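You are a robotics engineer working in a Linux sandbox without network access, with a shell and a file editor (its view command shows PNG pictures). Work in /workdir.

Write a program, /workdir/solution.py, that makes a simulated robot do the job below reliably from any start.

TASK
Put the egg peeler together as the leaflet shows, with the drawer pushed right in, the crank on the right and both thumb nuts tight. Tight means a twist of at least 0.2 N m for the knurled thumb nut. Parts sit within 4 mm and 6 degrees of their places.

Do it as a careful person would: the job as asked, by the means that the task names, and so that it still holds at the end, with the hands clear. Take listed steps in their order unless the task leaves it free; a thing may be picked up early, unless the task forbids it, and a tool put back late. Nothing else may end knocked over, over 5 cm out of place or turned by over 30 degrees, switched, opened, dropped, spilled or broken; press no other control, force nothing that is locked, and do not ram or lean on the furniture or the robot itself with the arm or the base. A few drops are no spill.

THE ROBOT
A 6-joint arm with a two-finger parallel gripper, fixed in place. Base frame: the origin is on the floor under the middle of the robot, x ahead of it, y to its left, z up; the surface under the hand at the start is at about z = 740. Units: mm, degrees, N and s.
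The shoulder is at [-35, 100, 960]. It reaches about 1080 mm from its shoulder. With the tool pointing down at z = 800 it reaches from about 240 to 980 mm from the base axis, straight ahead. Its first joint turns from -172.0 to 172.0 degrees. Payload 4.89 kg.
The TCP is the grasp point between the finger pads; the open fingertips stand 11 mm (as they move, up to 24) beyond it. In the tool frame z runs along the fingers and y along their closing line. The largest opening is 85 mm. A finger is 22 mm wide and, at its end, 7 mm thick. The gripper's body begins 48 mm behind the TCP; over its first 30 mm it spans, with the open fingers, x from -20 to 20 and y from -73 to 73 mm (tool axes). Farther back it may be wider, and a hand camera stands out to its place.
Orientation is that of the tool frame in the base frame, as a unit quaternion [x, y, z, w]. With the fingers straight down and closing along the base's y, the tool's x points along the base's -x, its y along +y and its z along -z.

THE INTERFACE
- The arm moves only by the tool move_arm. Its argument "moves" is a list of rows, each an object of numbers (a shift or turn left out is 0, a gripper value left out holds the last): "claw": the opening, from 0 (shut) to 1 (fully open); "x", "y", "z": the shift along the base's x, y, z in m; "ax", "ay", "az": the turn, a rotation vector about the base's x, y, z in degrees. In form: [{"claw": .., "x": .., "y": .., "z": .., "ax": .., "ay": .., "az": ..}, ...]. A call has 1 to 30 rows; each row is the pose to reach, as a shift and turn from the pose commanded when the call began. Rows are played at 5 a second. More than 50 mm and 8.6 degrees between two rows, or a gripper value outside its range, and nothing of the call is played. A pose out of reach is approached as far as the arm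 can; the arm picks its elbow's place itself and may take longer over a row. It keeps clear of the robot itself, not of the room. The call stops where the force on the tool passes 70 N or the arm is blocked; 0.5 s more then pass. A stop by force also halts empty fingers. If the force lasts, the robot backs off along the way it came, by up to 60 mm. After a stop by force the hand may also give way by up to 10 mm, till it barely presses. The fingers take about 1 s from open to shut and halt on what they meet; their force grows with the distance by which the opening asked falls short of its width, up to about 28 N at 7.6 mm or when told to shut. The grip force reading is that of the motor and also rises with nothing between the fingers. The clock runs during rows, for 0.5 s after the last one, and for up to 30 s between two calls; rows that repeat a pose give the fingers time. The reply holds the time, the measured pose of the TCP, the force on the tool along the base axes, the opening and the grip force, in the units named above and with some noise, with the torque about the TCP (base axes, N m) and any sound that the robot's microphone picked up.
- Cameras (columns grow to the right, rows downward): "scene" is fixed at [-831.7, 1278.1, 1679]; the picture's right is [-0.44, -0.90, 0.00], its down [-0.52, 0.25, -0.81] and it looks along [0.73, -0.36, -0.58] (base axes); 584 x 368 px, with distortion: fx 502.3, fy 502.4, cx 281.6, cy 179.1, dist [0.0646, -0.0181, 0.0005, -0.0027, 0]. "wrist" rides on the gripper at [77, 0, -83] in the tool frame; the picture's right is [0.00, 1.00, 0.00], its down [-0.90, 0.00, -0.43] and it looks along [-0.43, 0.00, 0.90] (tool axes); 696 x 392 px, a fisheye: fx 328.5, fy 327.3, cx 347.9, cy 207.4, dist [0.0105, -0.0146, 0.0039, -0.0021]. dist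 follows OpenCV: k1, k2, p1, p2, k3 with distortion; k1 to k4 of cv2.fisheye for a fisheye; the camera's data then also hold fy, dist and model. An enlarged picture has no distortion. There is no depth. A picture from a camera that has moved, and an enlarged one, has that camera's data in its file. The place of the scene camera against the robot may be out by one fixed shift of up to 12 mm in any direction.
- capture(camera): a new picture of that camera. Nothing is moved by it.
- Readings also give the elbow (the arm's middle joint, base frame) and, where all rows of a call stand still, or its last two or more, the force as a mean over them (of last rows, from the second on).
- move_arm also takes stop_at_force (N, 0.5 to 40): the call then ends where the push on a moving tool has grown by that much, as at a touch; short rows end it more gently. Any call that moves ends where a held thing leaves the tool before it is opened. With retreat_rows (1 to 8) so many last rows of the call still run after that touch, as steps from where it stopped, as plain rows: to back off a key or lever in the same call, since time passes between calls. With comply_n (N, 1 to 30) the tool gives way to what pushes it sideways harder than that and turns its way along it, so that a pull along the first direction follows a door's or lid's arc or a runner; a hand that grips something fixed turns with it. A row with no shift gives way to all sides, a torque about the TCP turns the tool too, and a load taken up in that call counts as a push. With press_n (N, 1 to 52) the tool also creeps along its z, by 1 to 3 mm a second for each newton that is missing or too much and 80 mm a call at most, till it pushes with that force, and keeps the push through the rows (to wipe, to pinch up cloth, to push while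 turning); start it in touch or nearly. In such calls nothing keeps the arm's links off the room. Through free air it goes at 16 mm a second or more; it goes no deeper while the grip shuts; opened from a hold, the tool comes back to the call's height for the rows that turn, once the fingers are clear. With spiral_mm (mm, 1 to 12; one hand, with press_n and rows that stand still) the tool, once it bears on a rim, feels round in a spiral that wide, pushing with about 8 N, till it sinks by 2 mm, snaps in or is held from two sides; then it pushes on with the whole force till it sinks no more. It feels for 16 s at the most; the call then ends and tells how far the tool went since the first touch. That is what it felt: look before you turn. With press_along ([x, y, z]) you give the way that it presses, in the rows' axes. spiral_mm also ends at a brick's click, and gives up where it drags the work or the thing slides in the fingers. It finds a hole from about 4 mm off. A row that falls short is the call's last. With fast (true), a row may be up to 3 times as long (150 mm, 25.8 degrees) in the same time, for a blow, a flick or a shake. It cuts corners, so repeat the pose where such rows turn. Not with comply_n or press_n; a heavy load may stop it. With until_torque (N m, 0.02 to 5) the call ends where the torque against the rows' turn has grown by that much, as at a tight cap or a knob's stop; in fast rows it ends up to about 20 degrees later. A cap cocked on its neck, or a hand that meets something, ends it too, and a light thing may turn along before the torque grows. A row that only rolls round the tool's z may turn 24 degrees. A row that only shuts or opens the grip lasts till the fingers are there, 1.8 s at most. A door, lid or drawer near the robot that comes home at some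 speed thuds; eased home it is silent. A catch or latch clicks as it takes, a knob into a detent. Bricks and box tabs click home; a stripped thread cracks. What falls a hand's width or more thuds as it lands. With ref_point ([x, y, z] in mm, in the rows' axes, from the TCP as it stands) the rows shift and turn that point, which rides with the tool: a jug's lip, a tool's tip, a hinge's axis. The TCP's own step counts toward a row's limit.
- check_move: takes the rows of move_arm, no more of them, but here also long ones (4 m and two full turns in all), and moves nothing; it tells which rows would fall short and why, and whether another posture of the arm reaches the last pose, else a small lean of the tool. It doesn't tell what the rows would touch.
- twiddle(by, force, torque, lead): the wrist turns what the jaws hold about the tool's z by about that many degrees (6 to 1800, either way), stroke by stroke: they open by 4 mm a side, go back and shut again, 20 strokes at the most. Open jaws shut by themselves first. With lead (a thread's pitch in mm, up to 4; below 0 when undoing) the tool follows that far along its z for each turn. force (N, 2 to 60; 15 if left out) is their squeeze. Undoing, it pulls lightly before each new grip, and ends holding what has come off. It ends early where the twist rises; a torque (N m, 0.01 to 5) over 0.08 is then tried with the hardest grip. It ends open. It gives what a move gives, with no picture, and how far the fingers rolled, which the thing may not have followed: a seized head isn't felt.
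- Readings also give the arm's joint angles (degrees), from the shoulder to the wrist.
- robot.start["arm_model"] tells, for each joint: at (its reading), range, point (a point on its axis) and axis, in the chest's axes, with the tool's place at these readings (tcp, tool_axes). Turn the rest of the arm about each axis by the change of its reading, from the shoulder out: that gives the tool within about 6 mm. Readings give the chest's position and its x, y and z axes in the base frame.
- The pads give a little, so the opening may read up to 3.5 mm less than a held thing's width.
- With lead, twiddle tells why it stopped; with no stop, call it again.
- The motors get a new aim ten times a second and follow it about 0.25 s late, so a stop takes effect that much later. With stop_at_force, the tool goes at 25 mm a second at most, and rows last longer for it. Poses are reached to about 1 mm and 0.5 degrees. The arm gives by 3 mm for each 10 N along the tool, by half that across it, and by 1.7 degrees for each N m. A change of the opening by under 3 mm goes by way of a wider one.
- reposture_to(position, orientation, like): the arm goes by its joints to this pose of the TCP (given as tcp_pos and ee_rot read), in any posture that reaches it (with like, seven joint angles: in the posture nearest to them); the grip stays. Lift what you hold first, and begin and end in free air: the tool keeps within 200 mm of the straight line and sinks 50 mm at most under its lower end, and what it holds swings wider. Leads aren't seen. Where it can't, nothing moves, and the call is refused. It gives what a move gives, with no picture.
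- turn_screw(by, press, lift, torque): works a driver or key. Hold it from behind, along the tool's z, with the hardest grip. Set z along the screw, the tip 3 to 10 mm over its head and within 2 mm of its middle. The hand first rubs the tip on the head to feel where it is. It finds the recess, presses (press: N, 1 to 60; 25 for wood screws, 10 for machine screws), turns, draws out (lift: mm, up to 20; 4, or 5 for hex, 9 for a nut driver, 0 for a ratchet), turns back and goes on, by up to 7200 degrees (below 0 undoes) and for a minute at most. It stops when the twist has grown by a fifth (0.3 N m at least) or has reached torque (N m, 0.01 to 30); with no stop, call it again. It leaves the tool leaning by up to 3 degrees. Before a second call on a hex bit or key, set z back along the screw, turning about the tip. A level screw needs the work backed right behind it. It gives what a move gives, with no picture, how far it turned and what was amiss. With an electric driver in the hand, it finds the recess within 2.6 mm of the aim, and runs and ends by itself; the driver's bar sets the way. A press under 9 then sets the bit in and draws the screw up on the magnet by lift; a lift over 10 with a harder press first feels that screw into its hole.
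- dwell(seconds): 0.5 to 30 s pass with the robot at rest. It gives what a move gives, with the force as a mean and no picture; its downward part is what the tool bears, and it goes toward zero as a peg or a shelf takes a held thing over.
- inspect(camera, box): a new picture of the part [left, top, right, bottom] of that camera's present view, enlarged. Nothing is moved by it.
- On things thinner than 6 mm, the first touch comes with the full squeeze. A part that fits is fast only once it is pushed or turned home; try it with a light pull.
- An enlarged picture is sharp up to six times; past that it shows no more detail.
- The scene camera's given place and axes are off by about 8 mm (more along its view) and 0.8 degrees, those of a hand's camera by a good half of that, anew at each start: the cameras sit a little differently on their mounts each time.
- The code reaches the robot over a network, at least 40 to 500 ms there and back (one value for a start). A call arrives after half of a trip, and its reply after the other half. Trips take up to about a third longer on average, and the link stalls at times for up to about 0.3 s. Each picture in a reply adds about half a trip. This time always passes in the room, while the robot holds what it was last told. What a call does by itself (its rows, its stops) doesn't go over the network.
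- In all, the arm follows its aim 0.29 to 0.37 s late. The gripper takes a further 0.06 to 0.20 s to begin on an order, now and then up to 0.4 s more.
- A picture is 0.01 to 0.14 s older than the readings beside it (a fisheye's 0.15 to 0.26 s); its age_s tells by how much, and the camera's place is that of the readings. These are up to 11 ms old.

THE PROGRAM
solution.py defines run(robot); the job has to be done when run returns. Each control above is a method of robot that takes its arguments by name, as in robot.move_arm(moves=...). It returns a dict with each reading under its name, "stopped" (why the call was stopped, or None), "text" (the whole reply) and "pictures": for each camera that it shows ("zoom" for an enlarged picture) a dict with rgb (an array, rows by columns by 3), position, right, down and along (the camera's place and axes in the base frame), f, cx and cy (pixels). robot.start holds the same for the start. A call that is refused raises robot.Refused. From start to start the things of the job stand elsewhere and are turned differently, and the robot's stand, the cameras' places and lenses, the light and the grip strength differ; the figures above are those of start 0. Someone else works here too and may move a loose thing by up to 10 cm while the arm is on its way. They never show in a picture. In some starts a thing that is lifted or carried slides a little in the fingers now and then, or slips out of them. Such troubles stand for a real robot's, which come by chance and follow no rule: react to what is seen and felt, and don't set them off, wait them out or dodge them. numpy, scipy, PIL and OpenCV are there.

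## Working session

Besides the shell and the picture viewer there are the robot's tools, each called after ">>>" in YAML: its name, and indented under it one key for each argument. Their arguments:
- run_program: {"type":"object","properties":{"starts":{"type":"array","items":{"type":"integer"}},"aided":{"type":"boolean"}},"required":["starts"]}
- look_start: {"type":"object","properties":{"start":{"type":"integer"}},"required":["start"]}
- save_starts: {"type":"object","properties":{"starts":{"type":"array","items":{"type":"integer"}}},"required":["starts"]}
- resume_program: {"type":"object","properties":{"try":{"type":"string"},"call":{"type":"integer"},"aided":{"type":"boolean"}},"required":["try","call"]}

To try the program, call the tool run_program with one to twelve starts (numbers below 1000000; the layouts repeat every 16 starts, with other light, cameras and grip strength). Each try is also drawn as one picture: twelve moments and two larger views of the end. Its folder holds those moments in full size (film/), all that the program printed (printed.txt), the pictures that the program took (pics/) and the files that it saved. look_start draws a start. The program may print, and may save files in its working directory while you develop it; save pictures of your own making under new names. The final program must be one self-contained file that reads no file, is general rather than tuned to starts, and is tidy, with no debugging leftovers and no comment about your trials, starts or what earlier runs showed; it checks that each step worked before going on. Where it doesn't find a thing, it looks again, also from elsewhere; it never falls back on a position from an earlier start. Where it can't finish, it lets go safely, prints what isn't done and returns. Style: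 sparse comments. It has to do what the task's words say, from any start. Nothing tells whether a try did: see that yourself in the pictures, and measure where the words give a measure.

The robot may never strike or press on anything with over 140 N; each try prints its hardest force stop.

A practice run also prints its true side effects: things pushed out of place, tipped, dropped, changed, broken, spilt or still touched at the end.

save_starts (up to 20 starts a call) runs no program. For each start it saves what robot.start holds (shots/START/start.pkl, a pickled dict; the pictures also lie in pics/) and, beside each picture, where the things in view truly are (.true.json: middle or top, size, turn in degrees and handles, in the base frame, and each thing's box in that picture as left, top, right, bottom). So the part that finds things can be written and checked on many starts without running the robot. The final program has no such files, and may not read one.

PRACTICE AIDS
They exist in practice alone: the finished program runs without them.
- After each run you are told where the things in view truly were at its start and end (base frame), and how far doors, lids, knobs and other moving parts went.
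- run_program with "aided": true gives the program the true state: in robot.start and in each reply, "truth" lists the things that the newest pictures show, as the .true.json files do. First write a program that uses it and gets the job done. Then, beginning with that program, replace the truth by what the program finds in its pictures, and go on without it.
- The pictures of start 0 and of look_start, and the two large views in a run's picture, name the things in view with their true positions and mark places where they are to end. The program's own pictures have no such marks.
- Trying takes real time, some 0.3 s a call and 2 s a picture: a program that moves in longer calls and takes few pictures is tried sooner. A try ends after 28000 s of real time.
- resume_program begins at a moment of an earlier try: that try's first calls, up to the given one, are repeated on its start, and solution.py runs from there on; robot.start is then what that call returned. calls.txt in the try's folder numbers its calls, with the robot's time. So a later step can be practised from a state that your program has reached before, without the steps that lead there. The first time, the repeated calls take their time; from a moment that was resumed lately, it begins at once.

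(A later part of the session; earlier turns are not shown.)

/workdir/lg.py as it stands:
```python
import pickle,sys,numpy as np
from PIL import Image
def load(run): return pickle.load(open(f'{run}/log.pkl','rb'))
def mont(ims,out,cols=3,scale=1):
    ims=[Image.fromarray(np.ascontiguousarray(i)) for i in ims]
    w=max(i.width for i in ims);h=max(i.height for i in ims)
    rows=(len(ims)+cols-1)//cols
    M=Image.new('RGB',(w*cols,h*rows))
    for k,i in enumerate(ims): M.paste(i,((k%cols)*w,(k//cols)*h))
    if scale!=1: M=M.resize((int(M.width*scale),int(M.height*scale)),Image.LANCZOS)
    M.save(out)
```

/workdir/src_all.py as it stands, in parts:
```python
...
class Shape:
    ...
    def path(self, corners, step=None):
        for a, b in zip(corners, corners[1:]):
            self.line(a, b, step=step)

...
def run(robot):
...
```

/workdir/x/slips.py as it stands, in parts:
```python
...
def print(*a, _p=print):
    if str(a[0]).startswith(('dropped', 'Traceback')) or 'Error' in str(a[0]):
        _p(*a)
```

>>> run_program:
  starts: [96,97,98,99,100,101,102,103]
  aided: true

```text
start 96: the simulator could not run this start; take another

start 97: the simulator could not run this start; take another

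start 98: the simulator could not run this start; take another

start 99: the simulator could not run this start; take another

start 100: the simulator could not run this start; take another

start 101: the simulator could not run this start; take another

start 102: the simulator could not run this start; take another

start 103: the simulator could not run this start; take another
```

```bash
cd /workdir; ls -d runs/019* runs/018* ; ls runs/019_start96 2>/dev/null; tail -5 runs/019_start96/log.txt; cat runs/019_start96/printed.txt; free -m; df -h . | tail -1
```

```text
runs/018_start80
runs/018_start85
runs/018_start86
runs/018_start87
runs/018_start89
runs/018_start90
runs/019_start100
runs/019_start101
runs/019_start102
runs/019_start103
runs/019_start96
runs/019_start97
runs/019_start98
runs/019_start99
log.txt
pics
printed.txt
solution.py
 475 1405.1 take bearing bar 1022.59 0 [67.32  0.05 88.79] [38.49 -0.    0.  ]
 475 1405.1 TROUBLE the bearing bar is out of reach 
 502 1483.2 follow <0.83 n2057> [ 0.27 -0.08  0.   -0.    0.    0.01]
 502 1483.2 loose [('water funnel', [578.4, 618.3, 739.3, -0.0]), ('spray pipe', [432.5, 403.8, 745.3, 57.4]), ('splash guard', [509.6, 353.6, 745.3, 57.3]), ('bearing bar', [286.8, 518.5, 739.3, 67.1]), ('thumb nut', [369.3, 521.8, 739.3, -0.0]), ('thumb nut', [368.0, 618.5, 739.3, -0.0])]
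 502 1483.2 seek wide bearing bar <0.82 n723> 0.26 [287.27 517.75 748.51] 87.67
               total        used        free      shared  buff/cache   available
Mem:            3987         368        3442          13         413        3618
Swap:              0           0           0
/dev/vda        252G  5.2G   76G   7% /
```

```bash
cd /workdir && for s in 96 97 98 99 100 101 102 103; do echo == $s $(stat -c %y runs/019_start$s/log.txt | cut -c12-19) $(ls runs/019_start$s/pics | wc -l) $(tail -1 runs/019_start$s/log.txt | cut -c1-100); grep -E "DROPPED|TROUBLE|FAILED|CRASH|seek close|aside|SOUND|take.*(\[.*){2}" runs/019_start$s/log.txt | grep -v "take .* 0\.[0-9][0-9] " | cut -c1-170; done; dmesg 2>/dev/null | tail -5
```

```text
== 96 22:06:10 384 502 1483.2 seek wide bearing bar <0.82 n723> 0.26 [287.27 517.75 748.51] 87.67
  81  218.0 TROUBLE the shell drawer does not sit in its place 
 117  316.4 seek close shell drawer <0.74 n199> 0.05 [247.7  786.03 784.12] [ 0.23  0.19 -0.96] #5
 126  359.4 seek close shell drawer <0.58 n911> 0.13 [247.88 786.44 774.76] [-0.02 -0.04  1.  ] #9
 142  419.5 TROUBLE it slipped out of the fingers 
 177  518.9 seek close rubber roller <0.79 n903> 0.54 [ 16.72 775.12 761.26] [-0.14  0.13  0.98] #16
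 215  622.2 DROPPED rubber roller 1 [-29.9 818.8 915.5]
 215  622.2 TROUBLE it slipped out of the fingers 
 250  720.8 seek close rubber roller <0.82 n897> 0.57 [-30.02 817.46 761.47] [ 0.54 -0.48 -0.69] #26
 250  720.8 take rubber roller 1.83 0 [47.87 -0.    0.  ] [128.46   0.     0.  ]
 270  789.5 take feed spiral 1.35 0 [43.55 -0.   12.01] [-51.54  -0.     4.  ]
 277  809.7 SOUND thud, thud
 278  811.9 DROPPED feed spiral 9 [ -1.6 727.  958.5]
 278  811.9 TROUBLE it slipped out of the fingers 
 313  909.5 seek close feed spiral <0.34 n161> 0.00 [270.78 875.07 757.98] [0.06 0.08 0.99] #36
 341  995.8 seek close feed spiral <0.42 n143> 0.00 [260.82 868.74 766.76] [0.17 0.12 0.98] #40
 369 1084.8 seek close feed spiral <0.17 n996> -0.02 [239.73 663.57 762.84] [0.04 0.04 1.  ] #44
 369 1084.8 FAILED feed spiral
 377 1120.8 SOUND thud
 378 1122.9 DROPPED bearing bar 3 [258.2 555.1 953.8]
 378 1122.9 TROUBLE it slipped out of the fingers 
 414 1219.5 seek close bearing bar <0.81 n756> 0.34 [287.11 517.64 749.43] [ 0.92 -0.39  0.01] #49
 439 1303.0 aside bearing bar 1148.20
 439 1303.0 take bearing bar 1147.63 -8 [-120.68   -0.02  -89.67] [38.45 -8.    0.  ]
 439 1303.0 TROUBLE the bearing bar is out of reach 
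 475 1405.1 seek close bearing bar <0.82 n798> 0.36 [287.31 517.75 749.8 ] [ 0.92 -0.39  0.02] #58
 475 1405.1 aside bearing bar 1023.30
 475 1405.1 TROUBLE the bearing bar is out of reach 
== 97 22:05:18 434 610 1804.0 grip 18.00 18 43.60 [ 0.05 -0.14 -0.09]
  89  236.8 DROPPED rubber roller 12 [398.9 735.5 955.8]
  89  236.8 TROUBLE it slipped out of the fingers 
 124  335.0 seek close rubber roller <0.90 n558> 0.41 [122.85 781.05 760.81] [ 0.69 -0.72 -0.06] #6
 150  414.6 TROUBLE the rubber roller does not sit in its place 
 186  513.9 seek close rubber roller <0.76 n870> 0.49 [403.27 736.38 855.39] [ 0.04 -0.09  0.99] #15
 195  565.1 seek close rubber roller <0.74 n866> 0.47 [403.39 736.37 855.5 ] [ 0.   -0.02 -1.  ] #19
 221  640.9 TROUBLE the rubber roller does not sit in its place 
 257  739.9 seek close rubber roller <0.76 n867> 0.49 [399.   734.65 855.74] [-0.36  0.92  0.15] #28
 266  790.9 seek close rubber roller <0.78 n860> 0.50 [399.12 734.58 855.66] [ 0.16 -0.41 -0.9 ] #32
 292  866.2 TROUBLE the rubber roller does not sit in its place 
 292  866.2 FAILED front roller
 301  889.0 DROPPED rubber roller 1 [385.5 764.5 953.4]
 301  889.0 TROUBLE it slipped out of the fingers 
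 337  988.8 seek close rubber roller <0.77 n859> 0.49 [402.42 735.59 855.33] [ 0.34 -0.85  0.4 ] #42
 364 1073.8 TROUBLE the rubber roller does not sit in its place 
 400 1173.3 seek close rubber roller <0.84 n850> 0.56 [390.55 766.53 825.6 ] [ 0.21 -0.53  0.82] #51
 411 1223.2 DROPPED feed spiral 5 [  4.9 885.9 800.1]
 411 1223.2 TROUBLE it slipped out of the fingers 
 447 1326.8 seek close feed spiral <0.50 n1971> 0.30 [-34.24 922.01 754.25] [ 0.1  -0.1  -0.99] #58
 475 1408.3 DROPPED bearing bar 8 [364.  416.2 797.1]
 475 1408.3 TROUBLE it slipped out of the fingers 
 511 1506.8 seek close bearing bar <0.96 n867> 0.50 [442.36 422.69 748.09] [ 0. -0.  1.] #68
 535 1586.2 TROUBLE the bearing bar is not where it was 
 569 1663.0 DROPPED bearing bar 8 [361.8 416.  798.3]
 569 1663.0 TROUBLE it slipped out of the fingers 
 605 1761.7 seek close bearing bar <0.90 n852> 0.45 [363.25 417.27 748.43] [0. 0. 1.] #79
== 98 22:09:29 422 582 1629.1 seek wide splash guard <0.61 n600> 0.13 [489.65 385.65 781.13] 0.99
  76  193.0 SOUND thud
  77  195.1 DROPPED rubber roller 5 [ 89.1 777.3 948.7]
  77  195.1 TROUBLE it slipped out of the fingers 
 112  289.1 seek close rubber roller <0.88 n758> 0.49 [119.78 800.43 755.9 ] [-0.65  0.57 -0.5 ] #6
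 139  368.5 take rubber roller 2.38 0 [ 48.99  -0.   -12.  ] [120.74   0.     0.  ]
 162  413.4 take feed spiral 2.09 16 [59.96 15.69 12.49] [-60.4   15.96   4.16]
 169  434.9 DROPPED feed spiral 8 [-145.   948.   803.1]
 169  434.9 TROUBLE it slipped out of the fingers 
 205  530.6 seek close feed spiral <0.57 n1923> 0.40 [-142.29  949.15  755.17] [ 0.12 -0.08  0.99] #21
 240  618.2 DROPPED bearing bar 7 [629.6 365.7 797.2]
 240  618.2 TROUBLE it slipped out of the fingers 
 276  713.1 seek close bearing bar <0.97 n905> 0.53 [265.49 462.15 748.4 ] [0. 0. 1.] #31
 282  755.6 TROUBLE it slipped out of the fingers 
 318  851.1 seek close bearing bar <0.91 n902> 0.48 [628.99 363.84 748.86] [-0.  0.  1.] #36
 368  987.7 TROUBLE the bearing bar is not where it was 
 397 1048.5 TROUBLE the bearing bar is not where it was 
 426 1110.0 TROUBLE the bearing bar is not where it was 
 455 1175.1 TROUBLE the bearing bar is not where it was 
 455 1175.1 FAILED right bar
 463 1193.9 DROPPED thumb nut 5 [282.5 543.8 797.7]
 463 1193.9 TROUBLE it slipped out of the fingers 
 499 1288.6 seek close thumb nut <0.93 n400> 0.40 [282.26 542.99 748.09] [ 0.01 -0.    1.  ] #50
 555 1585.8 DROPPED splash guard 0 [478.1 376.9 917.3]
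 555 1585.8 TROUBLE it slipped out of the fingers 
== 99 22:07:15 386 573 1706.3 seek wide thumb nut <0.66 n169> 0.03 [601.36 361.34 742.55] 13.86
  31   55.9 aside rubber roller 1.39 0 29.60 0.01 0.00 [0. 0. 1.] [671.82 627.61 755.05]
  78  211.9 DROPPED shell drawer 7 [193.6 546.8 803. ]
  78  211.9 TROUBLE it slipped out of the fingers 
 114  307.5 seek close shell drawer <0.89 n1273> 0.54 [230.21 591.59 764.43] [-0.  0.  1.] #3
 146  404.9 DROPPED rubber roller 6 [ 68.2 827.2 806.6]
 146  404.9 TROUBLE it slipped out of the fingers 
 182  502.9 seek close rubber roller <0.91 n884> 0.66 [ 68.89 827.94 761.31] [-0. -0.  1.] #13
 238  650.9 DROPPED feed spiral 0 [-36.  943.2 861. ]
 238  650.9 TROUBLE it slipped out of the fingers 
 274  744.4 seek close feed spiral <0.54 n1934> 0.35 [-44.75 943.   756.64] [ 0.08 -0.14  0.99] #28
 324  861.8 DROPPED bearing bar 5 [394.7 388.9 797.4]
 324  861.8 TROUBLE it slipped out of the fingers 
 360  956.9 seek close bearing bar <0.87 n895> 0.44 [394.83 386.99 748.21] [ 0.01 -0.01  1.  ] #43
 390 1050.5 DROPPED thumb nut 12 [243.6 746.8 994.1]
 390 1050.5 TROUBLE it slipped out of the fingers 
 426 1146.0 seek close thumb nut <0.89 n344> 0.32 [509.33 672.27 747.91] [-0.01 -0.    1.  ] #53
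 456 1379.2 TROUBLE the thumb nut is not where it was 
 492 1473.5 seek close thumb nut <0.95 n400> 0.41 [203.26 766.91 888.92] [-0.01  0.03  1.  ] #63
 492 1473.5 aside thumb nut 1.58 0 24.60 1.88 0.00 [0. 0. 1.] [443.82 543.61 740.05]
 500 1518.7 DROPPED thumb nut 10 [203.6 767.7 933.3]
 500 1518.7 TROUBLE it slipped out of the fingers 
 536 1612.9 seek close thumb nut <0.93 n364> 0.36 [200.79 764.96 888.33] [-0.03  0.03  1.  ] #68
 536 1612.9 aside thumb nut 1.64 0 24.60 2.41 0.00 [0. 0. 1.] [443.82 543.61 740.05]
 546 1661.0 TROUBLE the thumb nut does not come up 
== 100 22:06:52 422 575 1713.5 aside thumb nut 3.80 45 24.60 45.13 21.00 [0.29 0.29 0.91] [686.42 272.67 742.43]
  55  151.8 take shell drawer 1.84 0 [-89.67  -0.02   0.08] [-33.11  -0.    -0.  ]
  88  230.5 DROPPED rubber roller 7 [564.2 679.5 806.1]
  88  230.5 TROUBLE it slipped out of the fingers 
 123  328.7 seek close rubber roller <0.89 n900> 0.64 [563.96 679.46 761.55] [-0.15 -0.93  0.34] #6
 166  446.4 take feed spiral 3.70 16 [-5.54 15.01 20.76] [-33.68  15.99   2.08]
 173  468.8 SOUND thud, thud, thud
 174  471.2 DROPPED feed spiral 8 [435.  635.2 957.1]
 174  471.2 TROUBLE it slipped out of the fingers 
 209  567.3 seek close feed spiral <0.11 n1667> -0.05 [441.15 644.87 941.6 ] [-0.02 -0.16  0.99] #21
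 237  652.7 seek close feed spiral <0.12 n1685> -0.05 [442.58 645.21 941.66] [-0.01 -0.23  0.97] #25
 266  741.5 seek close feed spiral <0.11 n1676> -0.05 [442.58 645.09 941.76] [-0.01 -0.13  0.99] #29
 266  741.5 FAILED feed spiral
 274  776.5 SOUND thud
 275  778.8 DROPPED bearing bar 7 [598.4 337.7 973. ]
 275  778.8 TROUBLE it slipped out of the fingers 
 310  872.7 seek close bearing bar <0.94 n799> 0.44 [425.5  409.12 748.59] [-0.01  0.    1.  ] #34
 334  949.8 TROUBLE the bearing bar is not where it was 
 368 1024.7 DROPPED bearing bar 6 [572.2 299.4 796.7]
 368 1024.7 TROUBLE it slipped out of the fingers 
 404 1120.6 seek close bearing bar <0.93 n896> 0.49 [572.9  299.61 749.08] [ 0. -0.  1.] #45
 433 1210.2 SOUND thud
 434 1212.2 DROPPED thumb nut 7 [664.5 328.6 978.1]
 434 1212.2 TROUBLE it slipped out of the fingers 
 470 1309.4 seek close thumb nut <0.90 n384> 0.36 [604.5  214.51 748.61] [ 0. -0.  1.] #55
 504 1541.6 TROUBLE the thumb nut is not where it was 
 538 1616.1 SOUND thud
 539 1618.3 DROPPED thumb nut 5 [693.6 305.4 972.8]
 539 1618.3 TROUBLE it slipped out of the fingers 
 575 1713.5 seek close thumb nut <0.83 n478> 0.37 [629.94 289.64 752.96] [ 0.25 -0.97 -0.  ] #66
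 575 1713.5 aside thumb nut 3.80 45 24.60 45.13 21.00 [0.29 0.29 0.91] [686.42 272.67 742.43]
== 101 22:06:38 396 551 1592.5 aside thumb nut 0.98 0 24.60 1.82 0.00 [0. 0. 1.] [411.1 567.18 739.39]
  49  123.7 DROPPED shell drawer 7 [140.8 568.9 802.3]
  49  123.7 TROUBLE it slipped out of the fingers 
  85  216.7 seek close shell drawer <0.88 n1294> 0.54 [183.46 612.45 764.21] [0. 0. 1.] #1
 117  311.5 SOUND thud
 118  313.5 DROPPED rubber roller 3 [118.6 843.9 947. ]
 118  313.5 TROUBLE it slipped out of the fingers 
 154  410.5 seek close rubber roller <0.64 n924> 0.38 [  5.06 936.86 755.52] [ 0.13 -0.07  0.99] #11
 197  543.0 take rubber roller 3.07 8 [ 50.41   7.35 -24.21] [-19.46   8.    -0.  ]
 205  560.7 DROPPED rubber roller 1 [178.  847.7 934. ]
 205  560.7 TROUBLE it slipped out of the fingers 
 241  654.1 seek close rubber roller <0.88 n608> 0.43 [321.94 758.84 825.53] [-0.1  -0.27 -0.96] #21
 241  654.1 take rubber roller 2.10 0 [-19.39  -0.34   0.  ] [-19.46   0.    -0.  ]
 269  740.0 SOUND thud
 270  742.1 DROPPED feed spiral 6 [-47.  772.9 955.9]
 270  742.1 TROUBLE it slipped out of the fingers 
 305  828.4 seek close feed spiral <0.55 n1928> 0.37 [-34.64 800.02 755.03] [ 0.11 -0.1   0.99] #31
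 332  896.9 DROPPED bearing bar 7 [328.2 453.4 797.3]
 332  896.9 TROUBLE it slipped out of the fingers 
 368  988.8 seek close bearing bar <0.92 n889> 0.48 [279.69 471.37 748.07] [-0.  0.  1.] #41
 368  988.8 aside bearing bar 66.84
 368  988.8 take bearing bar 66.37 16 [56.23 16.    0.  ] [70.53 16.   -0.  ]
 390 1059.8 aside bearing bar 70.50
 390 1059.8 take bearing bar 70.18 16 [56.17 16.   -0.01] [70.53 16.   -0.  ]
 392 1065.2 TROUBLE the bearing bar is not where it was 
 448 1176.1 SOUND thud
 449 1178.2 DROPPED thumb nut 11 [245.  745.6 991.2]
 449 1178.2 TROUBLE it slipped out of the fingers 
 485 1270.9 seek close thumb nut <0.92 n372> 0.36 [393.4  461.11 747.29] [ 0.02 -0.    1.  ] #57
 515 1502.7 TROUBLE the thumb nut is not where it was 
 551 1592.5 seek close thumb nut <0.92 n399> 0.35 [202.76 760.84 887.83] [-0.03 -0.01  1.  ] #67
 551 1592.5 aside thumb nut 0.98 0 24.60 1.82 0.00 [0. 0. 1.] [411.1  567.18 739.39]
== 102 22:10:09 392 599 1873.1 seek wide splash guard <0.59 n611> 0.12 [326.52 643.07 874.44] 88.64
  39   98.9 SOUND thud
  40  101.0 DROPPED shell drawer 7 [101.8 676.8 940.3]
  40  101.0 TROUBLE it slipped out of the fingers 
  75  192.2 seek close shell drawer <0.83 n1265> 0.48 [ 77.58 613.32 763.79] [-0.    0.01  1.  ] #1
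 130  339.3 SOUND thud
 131  341.4 DROPPED rubber roller 10 [207.8 704.  954.5]
 131  341.4 TROUBLE it slipped out of the fingers 
 167  433.5 seek close rubber roller <0.88 n872> 0.62 [188.64 688.3  755.31] [-0.73  0.34 -0.59] #16
 167  433.5 take rubber roller 1.82 0 [64.77 -0.    0.  ] [91.06 -0.    0.  ]
 245  626.1 DROPPED bearing bar 0 [238.  523.  870.4]
 245  626.1 TROUBLE it slipped out of the fingers 
 281  718.5 seek close bearing bar <0.77 n911> 0.37 [235.76 520.55 748.27] [ 0.01 -0.02  1.  ] #36
 308  800.1 TROUBLE the fingers missed the thumb nut 
 342  869.1 SOUND thud
 343  871.2 DROPPED thumb nut 3 [367.3 473.9 956.6]
 343  871.2 TROUBLE it slipped out of the fingers 
 379  963.7 seek close thumb nut <0.82 n390> 0.29 [283.06 548.25 747.59] [-0.02  0.04  1.  ] #47
 379  963.7 take thumb nut 1.36 0 [90. -0. -0.] [61.12 -0.    0.  ]
 407 1188.1 take thumb nut 3.47 0 [35.61 -0.    0.  ] [61.12 -0.    0.  ]
 409 1191.6 TROUBLE the thumb nut is not where it was 
 445 1284.9 seek close thumb nut <0.92 n402> 0.39 [275.17 839.08 887.92] [-0.03 -0.01  1.  ] #57
 445 1284.9 aside thumb nut 1.09 0 24.60 1.77 0.00 [0. 0. 1.] [512.25 614.85 738.82]
 453 1329.2 DROPPED thumb nut 0 [274.5 839.7 913. ]
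 453 1329.2 TROUBLE it slipped out of the fingers 
 454 1330.4 TROUBLE it slipped out of the fingers 
 488 1421.8 seek close thumb nut <0.85 n352> 0.38 [268.59 287.14 747.73] [-0.02 -0.   -1.  ] #62
 488 1421.8 aside thumb nut 6.21 135 24.60 46.02 35.00 [ 0.7   0.7  -0.17] [339.14 429.73 753.46]
 512 1503.2 seek close thumb nut <0.79 n506> 0.32 [341.9 434.3 752. ] [0.73 0.69 0.03] #67
 512 1503.2 aside thumb nut 9.58 60 24.60 28.31 36.00 [0.29 0.29 0.91] [342.15 432.74 741.45]
 536 1587.3 seek close thumb nut <0.88 n400> 0.37 [340.65 432.   747.65] [-0.04 -0.02  1.  ] #73
 572 1830.1 DROPPED splash guard 11 [ 309.9  667.6 1003.4]
 572 1830.1 TROUBLE it slipped out of the fingers 
== 103 22:03:53 370 511 1488.0 sunk True [ 0.16 -0.27 1.01] [-0.17 -0.06 -0.07] [ 0.3 -1.2 -1.7] [0.06 0.01 0.03]
 100  236.6 SOUND thud
 101  238.8 DROPPED rubber roller 9 [128.3 723.2 955. ]
 101  238.8 TROUBLE it slipped out of the fingers 
 136  334.2 seek close rubber roller <0.79 n889> 0.53 [ 80.61 775.12 764.26] [-0.36 -0.02  0.93] #11
 136  334.2 take rubber roller 1.97 0 [80.37  5.06  0.  ] [147.51   0.     0.  ]
 156  404.0 take feed spiral 1.56 0 [46.16 -0.01 20.02] [-32.49  -0.     2.  ]
 163  423.9 SOUND thud
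 164  426.0 DROPPED feed spiral 7 [-65.5 727.1 961. ]
 164  426.0 TROUBLE it slipped out of the fingers 
 199  516.7 seek close feed spiral <0.45 n1951> 0.23 [-104.87  811.19  755.97] [ 0.07 -0.16 -0.98] #21
 224  581.4 TROUBLE the fingers met something above the bearing bar 
 258  655.0 SOUND thud
 259  657.2 DROPPED bearing bar 2 [218.3 439.7 946.4]
 259  657.2 TROUBLE it slipped out of the fingers 
 293  749.5 seek close bearing bar <0.85 n670> 0.43 [251.11 380.65 748.23] [-0.  0.  1.] #32
 322  841.3 SOUND thud
 323  843.3 DROPPED bearing bar 8 [351.6 637.1 983.1]
 323  843.3 TROUBLE it slipped out of the fingers 
 358  936.5 seek close bearing bar <0.92 n745> 0.40 [126.3  639.88 749.57] [ 0.97  0.25 -0.  ] #41
 358  936.5 aside bearing bar 1279.54
 358  936.5 TROUBLE the bearing bar is out of reach 
 393 1063.0 seek close bearing bar <0.91 n746> 0.40 [126.34 639.72 749.31] [ 0.97  0.25 -0.01] #45
 393 1063.0 aside bearing bar 1321.46
 393 1063.0 take bearing bar 1320.95 -16 [-91.73  -0.03 -90.56] [ 57.55 -16.     0.  ]
 393 1063.0 TROUBLE the bearing bar is out of reach 
 428 1189.1 seek close bearing bar <0.91 n747> 0.40 [126.34 639.76 749.85] [ 0.97  0.25 -0.01] #49
 428 1189.1 aside bearing bar 1287.08
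 428 1189.1 take bearing bar 1286.54 -16 [-91.72  -0.04 -90.46] [ 57.56 -16.     0.  ]
 428 1189.1 TROUBLE the bearing bar is out of reach 
 428 1189.1 FAILED right bar
 436 1240.6 SOUND thud
 437 1242.8 DROPPED thumb nut 4 [318.5 582.7 965.8]
 437 1242.8 TROUBLE it slipped out of the fingers 
 473 1338.7 seek close thumb nut <0.84 n478> 0.40 [510.87 567.44 748.07] [ 0.    0.01 -1.  ] #54
 482 1388.4 seek close bearing bar <0.91 n745> 0.39 [126.29 639.86 749.62] [0.97 0.25 0.  ] #58
 482 1388.4 aside thumb nut 1.32 10 24.60 10.00 10.00 [0. 0. 1.] [536.21 691.1  740.58]
```

```bash
cd /workdir && ls runs/019_start96/pics | head -70 | tr '\n' ' '; cat runs/019_start96/printed.txt | head; sed -n '1,22p' runs/019_start96/log.txt | cut -c1-200; echo; grep -A32 "DROPPED rubber roller 12" runs/019_start97/log.txt | grep -v "also\|second" | cut -c1-200
```

```text
000_scene.json 000_scene.png 000_wrist.json 000_wrist.png 002_wrist.json 002_wrist.png 005_wrist.json 005_wrist.png 007_wrist.json 007_wrist.png 010_wrist.json 010_wrist.png 012_wrist.json 012_wrist.png 015_wrist.json 015_wrist.png 017_wrist.json 017_wrist.png 020_wrist.json 020_wrist.png 022_wrist.json 022_wrist.png 025_wrist.json 025_wrist.png 029_zoom.json 029_zoom.png 032_zoom.json 032_zoom.png 035_zoom.json 035_zoom.png 037_zoom.json 037_zoom.png 040_zoom.json 040_zoom.png 053_zoom.json 053_zoom.png 055_zoom.json 055_zoom.png 058_zoom.json 058_zoom.png 069_zoom.json 069_zoom.png 071_zoom.json 071_zoom.png 074_zoom.json 074_zoom.png 076_zoom.json 076_zoom.png 083_wrist.json 083_wrist.png 102_zoom.json 102_zoom.png 104_zoom.json 104_zoom.png 108_wrist.json 108_wrist.png 110_wrist.json 110_wrist.png 112_wrist.json 112_wrist.png 114_wrist.json 114_wrist.png 116_wrist.json 116_wrist.png 119_wrist.json 119_wrist.png 121_wrist.json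 121_wrist.png 123_wrist.json 123_wrist.png   31   56.4 calibrate <0.77 n9345>
  31   56.4 loose [('water funnel', [579.0, 618.3, 739.3, -0.0]), ('shell drawer', [161.2, 633.5, 739.3, -71.2]), ('rubber roller', [17.1, 776.2, 760.6, 47.4]), ('rubber roller', [-30.4, 819.9, 760.6,
  31   56.4 STEP drawer
  31   56.4 plan 2.66 [1, 1, 1, 1, 1, 1, 1, 1, 1, 1, 1, 1, 1, 1, 1, 1] []
  31   56.4 turn 1 10 16 [-120.   -0.    0.] [ 0. 63. 90.]
  44  124.5 follow <0.81 n2676> [-1.42  1.7  -0.   -0.    0.   -0.54]
  44  124.5 plan 1.75 [1, 1, 1, 1, 1, 1] []
  44  124.5 turn 1 6 6 [-120.   -0.    0.] [  0. -63.  90.]
  56  160.4 follow <0.85 n2553> [-5.82  1.98  0.   -0.    0.    0.67]
  56  160.4 plan 0.09 [] []
  56  160.4 take shell drawer 0.17 0 [108.75   0.02   0.01] [128.46   0.     0.  ]
  58  164.4 spot shell drawer <0.84 n273> [-0.78 -1.11 -0.   -0.    0.    0.2 ] #0
  60  169.4 descend None [-0.25  0.38 -0.14  0.1  -0.05 -0.01] [-1.1 -0.3  0.3]
  61  171.2 grip 24.90 24.50 22.70 [0.   0.24 0.21]
  62  173.8 lifted 24.90 [ 0.16 -0.03 -1.42] [-0.02  0.07 -0.01]
  64  176.8 held shell drawer <0.74 n127> [ 0.18 -0.15 -0.25 -0.06 -0.1  -0.1 ] #1
  64  176.8 frame <0.57 n53> [ 0.05 -0.41 -0.   -0.   -0.    0.  ] #2
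  67  186.8 drawer in -62 False [ -0.05 -62.27  11.41   0.04  -0.06   0.21] [-0.1  0.3 -1.3]
  75  210.1 drawer pushed [-0.18  0.81  0.4   0.09 -0.05 -0.13] [ 0.  -0.1  0. ]
  81  218.0   settled <0.54 n365> <0.67 n359> [-1.8  -0.47  3.89  1.72  0.29  0.19]
  81  218.0 confirm shell drawer <0.67 n359> [-1.8  -0.47  3.89  1.72  0.29  0.19] 4.12 #3
  81  218.0   second #4

  89  236.8 DROPPED rubber roller 12 [398.9 735.5 955.8]
  89  236.8 TROUBLE it slipped out of the fingers 
 116  284.2 follow <0.86 n2644> [ 0.03  0.13  0.   -0.   -0.   -0.  ]
 116  284.2 loose [('water funnel', [659.1, 684.2, 739.4, -0.0]), ('rubber roller', [123.6, 780.5, 760.7, 43.5]), ('spray pipe', [522.0, 368.9, 745.4, 62.1]), ('splash guard', [603.8, 325.1, 745.4, 61
 116  284.2 seek wide rubber roller <0.72 n741> 0.30 [123.24 780.16 761.18] 54.98
 124  335.0 seek close rubber roller <0.90 n558> 0.41 [122.85 781.05 760.81] [ 0.69 -0.72 -0.06] #6
 124  335.0 STEP front roller
 124  335.0 take rubber roller 0.33 0 [43.62 -0.    0.  ] [21.57  0.   -0.  ]
 126  367.4 spot rubber roller <0.95 n117> [-0.15 -0.04 -0.    0.    0.    0.02] #10
 128  372.7 descend None [ 0.46 -0.54 -0.64  0.19 -0.17 -0.05] [0.2 0.5 0.2]
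 129  374.7 grip 29.20 29.60 43.70 [-0.1  -0.43  0.21]
 130  377.4 lifted 29.20 [ 0.01 -0.02 -2.08] [0.01 0.01 0.03]
 132  381.4 held rubber roller <0.97 n138> [-0.27  0.03 -0.3  -0.    0.07  0.08] #11
 132  381.4 frame <0.94 n355> [-0.38 -0.24  0.   -0.   -0.   -0.04] #12
 135  387.4 sunk False [ 0.19 -0.21 47.  ] [-0.    0.14 -0.08] [-0.4   0.03  0.3 ] [ 0.02 -0.   -0.05]
 136  390.4 sunk False [ 0.19  0.09 40.  ] [-0.    0.14 -0.08] [-0.53 -0.05  0.54] [ 0.02 -0.02 -0.01]
 137  393.3 sunk False [ 0.09 -0.58 33.4 ] [ 0.11  0.11 -0.08] [-0.77  1.57  1.79] [ 0.02 -0.01 -0.05]
 138  394.7 sunk True [-0.21 -0.71 30.2 ] [-0.    0.14 -0.08] [-0.9  0.3 -0.9] [ 0.07  0.03 -0.02]
 139  397.4 circled 1.30 False [ 0.55 -0.17 30.1 ]
 140  398.8 sunk True [-0.18 -0.31 30.  ] [-0.02  0.02  0.03] [-1.9 -1.5  3.9] [ 0.04 -0.17  0.02]
 141  400.4 circled 2.00 True [ 1.85  0.5  29.9 ]
 142  401.6 sunk True [ 1.92  0.69 30.2 ] [-0.02  0.02  0.03] [-0.4  0.7  0.3] [ 0.04 -0.04 -0.03]
 143  403.2 circled 2.70 True [ 4.26  2.17 30.1 ]
 144  404.4 sunk True [ 4.37  2.24 30.1 ] [-0.27 -0.05 -0.08] [-1.7 -4.4  4. ] [ 0.07 -0.02 -0.04]
 150  414.6   settled <0.40 n378> <0.46 n370> [ 1.48 -1.72  6.32 -0.   -0.21 -0.08]
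 150  414.6 confirm rubber roller <0.40 n378> [ 0.35 -0.69  3.47 -0.    0.46  0.16] 3.56 #13
 150  414.6 TROUBLE the rubber roller does not sit in its place 
 177  462.8 follow <0.80 n2646> [-0.25 -0.24  0.   -0.   -0.    0.  ]
 177  462.8 loose [('water funnel', [659.0, 684.3, 739.4, -0.0]), ('spray pipe', [520.6, 369.3, 745.4, 61.8]), ('splash guard', [602.0, 325.8, 745.4, 61.7]), ('bearing bar', [363.7, 416.6, 739.4, 44.4
```

```bash
cd /workdir && python -c "
from dev import *
def im(s,n): return cv2.imread(sorted(glob.glob(f'runs/019_start{s}/pics/*.png'),key=lambda f:f)[n])[...,::-1]
import os
for s in (96,100): print(s,[os.path.basename(f)[:-4] for f in sorted(glob.glob(f'runs/019_start{s}/pics/*.png'))][20:135])
"
```

```text
96 ['069_zoom', '071_zoom', '074_zoom', '076_zoom', '083_wrist', '102_zoom', '104_zoom', '108_wrist', '110_wrist', '112_wrist', '114_wrist', '116_wrist', '119_wrist', '121_wrist', '123_wrist', '125_wrist', '127_wrist', '130_zoom', '132_zoom', '134_zoom', '138_zoom', '140_zoom', '142_zoom', '144_zoom', '148_zoom', '150_zoom', '152_zoom', '154_zoom', '163_zoom', '165_zoom', '167_zoom', '175_wrist', '177_wrist', '180_wrist', '182_wrist', '184_wrist', '186_wrist', '188_wrist', '190_wrist', '192_wrist', '194_wrist', '197_zoom', '199_zoom', '201_zoom', '204_zoom', '206_zoom', '208_zoom', '210_zoom', '213_zoom', '219_zoom', '240_zoom', '242_zoom', '244_zoom', '254_wrist', '256_wrist', '258_wrist', '260_wrist', '262_wrist', '264_wrist', '266_wrist', '269_wrist', '271_wrist', '273_wrist', '275_zoom', '277_zoom', '279_zoom', '282_zoom', '284_zoom', '286_zoom', '288_zoom', '291_zoom', '297_zoom', '307_zoom', '309_zoom', '312_zoom', '321_wrist', '323_wrist', '325_wrist', '327_wrist', '329_wrist', '331_wrist', '333_wrist', '336_wrist', '338_wrist', '340_wrist',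 '342_zoom', '344_zoom', '346_zoom', '349_zoom', '351_zoom', '353_zoom', '355_zoom', '357_wrist', '359_wrist', '361_wrist', '363_wrist', '365_wrist', '367_wrist', '369_wrist', '371_wrist', '374_wrist', '376_wrist', '378_zoom', '380_zoom', '382_zoom', '385_zoom', '387_wrist', '389_wrist', '391_wrist', '393_wrist', '395_wrist', '397_wrist', '399_wrist', '401_wrist', '403_wrist']
100 ['065_zoom', '067_zoom', '070_zoom', '074_zoom', '081_wrist', '099_zoom', '101_zoom', '104_zoom', '113_wrist', '115_wrist', '118_wrist', '120_wrist', '122_wrist', '124_wrist', '126_wrist', '128_wrist', '131_wrist', '133_wrist', '135_zoom', '137_zoom', '140_zoom', '143_zoom', '145_zoom', '147_zoom', '149_zoom', '153_zoom', '159_zoom', '172_zoom', '175_zoom', '177_zoom', '183_zoom', '194_zoom', '196_zoom', '199_zoom', '208_wrist', '211_wrist', '213_wrist', '215_wrist', '217_wrist', '219_wrist', '221_wrist', '223_wrist', '225_wrist', '227_wrist', '230_zoom', '232_zoom', '234_zoom', '237_zoom', '239_zoom', '241_zoom', '243_zoom', '245_wrist', '247_wrist', '250_wrist', '252_wrist', '254_wrist', '256_wrist', '258_wrist', '260_wrist', '262_wrist', '264_wrist', '267_zoom', '269_zoom', '271_zoom', '273_zoom', '276_wrist', '278_wrist', '281_wrist', '283_wrist', '285_wrist', '287_wrist', '289_wrist', '291_wrist', '293_wrist', '295_wrist', '298_zoom', '300_zoom', '302_zoom', '304_zoom', '307_zoom', '317_wrist', '319_wrist', '321_wrist', '323_wrist', '325_wrist', '327_wrist', '329_wrist', '331_wrist', '333_wrist', '335_wrist', '338_zoom', '340_zoom', '342_zoom', '345_zoom', '347_zoom', '349_zoom', '351_zoom', '354_zoom', '360_zoom', '372_zoom', '374_zoom', '376_zoom', '380_wrist', '382_wrist', '384_wrist', '386_wrist', '388_wrist', '390_wrist', '392_wrist', '394_wrist', '396_wrist', '398_wrist', '400_zoom',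 '402_zoom', '404_zoom']
```

```bash
cd /workdir && cat > pm.py <<'E'
import sys,glob,cv2,numpy as np
def pm(run,ns,out='v/a.png',cols=4,h=330):
    ims=[]
    for n in ns:
        f=glob.glob(f'runs/{run}/pics/{n:03d}_*.png')[0]; i=cv2.imread(f); i=cv2.resize(i,None,fx=h/i.shape[0],fy=h/i.shape[0],interpolation=cv2.INTER_AREA)
        c=np.zeros((h,int(h*1.78),3),np.uint8); i=i[:,:c.shape[1]]; c[:,:i.shape[1]]=i; cv2.putText(c,f'{run[-3:]} {n}',(3,15),0,.5,(0,255,255),1); ims.append(c)
    return ims
def out(ims,cols=3,f='v/a.png'):
    while len(ims)%cols: ims.append(0*ims[0])
    cv2.imwrite(f,np.vstack([np.hstack(ims[i:i+cols]) for i in range(0,len(ims),cols)]))
E
python -c "
from pm import *
out(pm('019_start96',[321,323,327,331,333,336])+pm('019_start100',[211,213,217,219,223,225])+pm('019_start96',[102,104]))"
```

```text
(no output)
```

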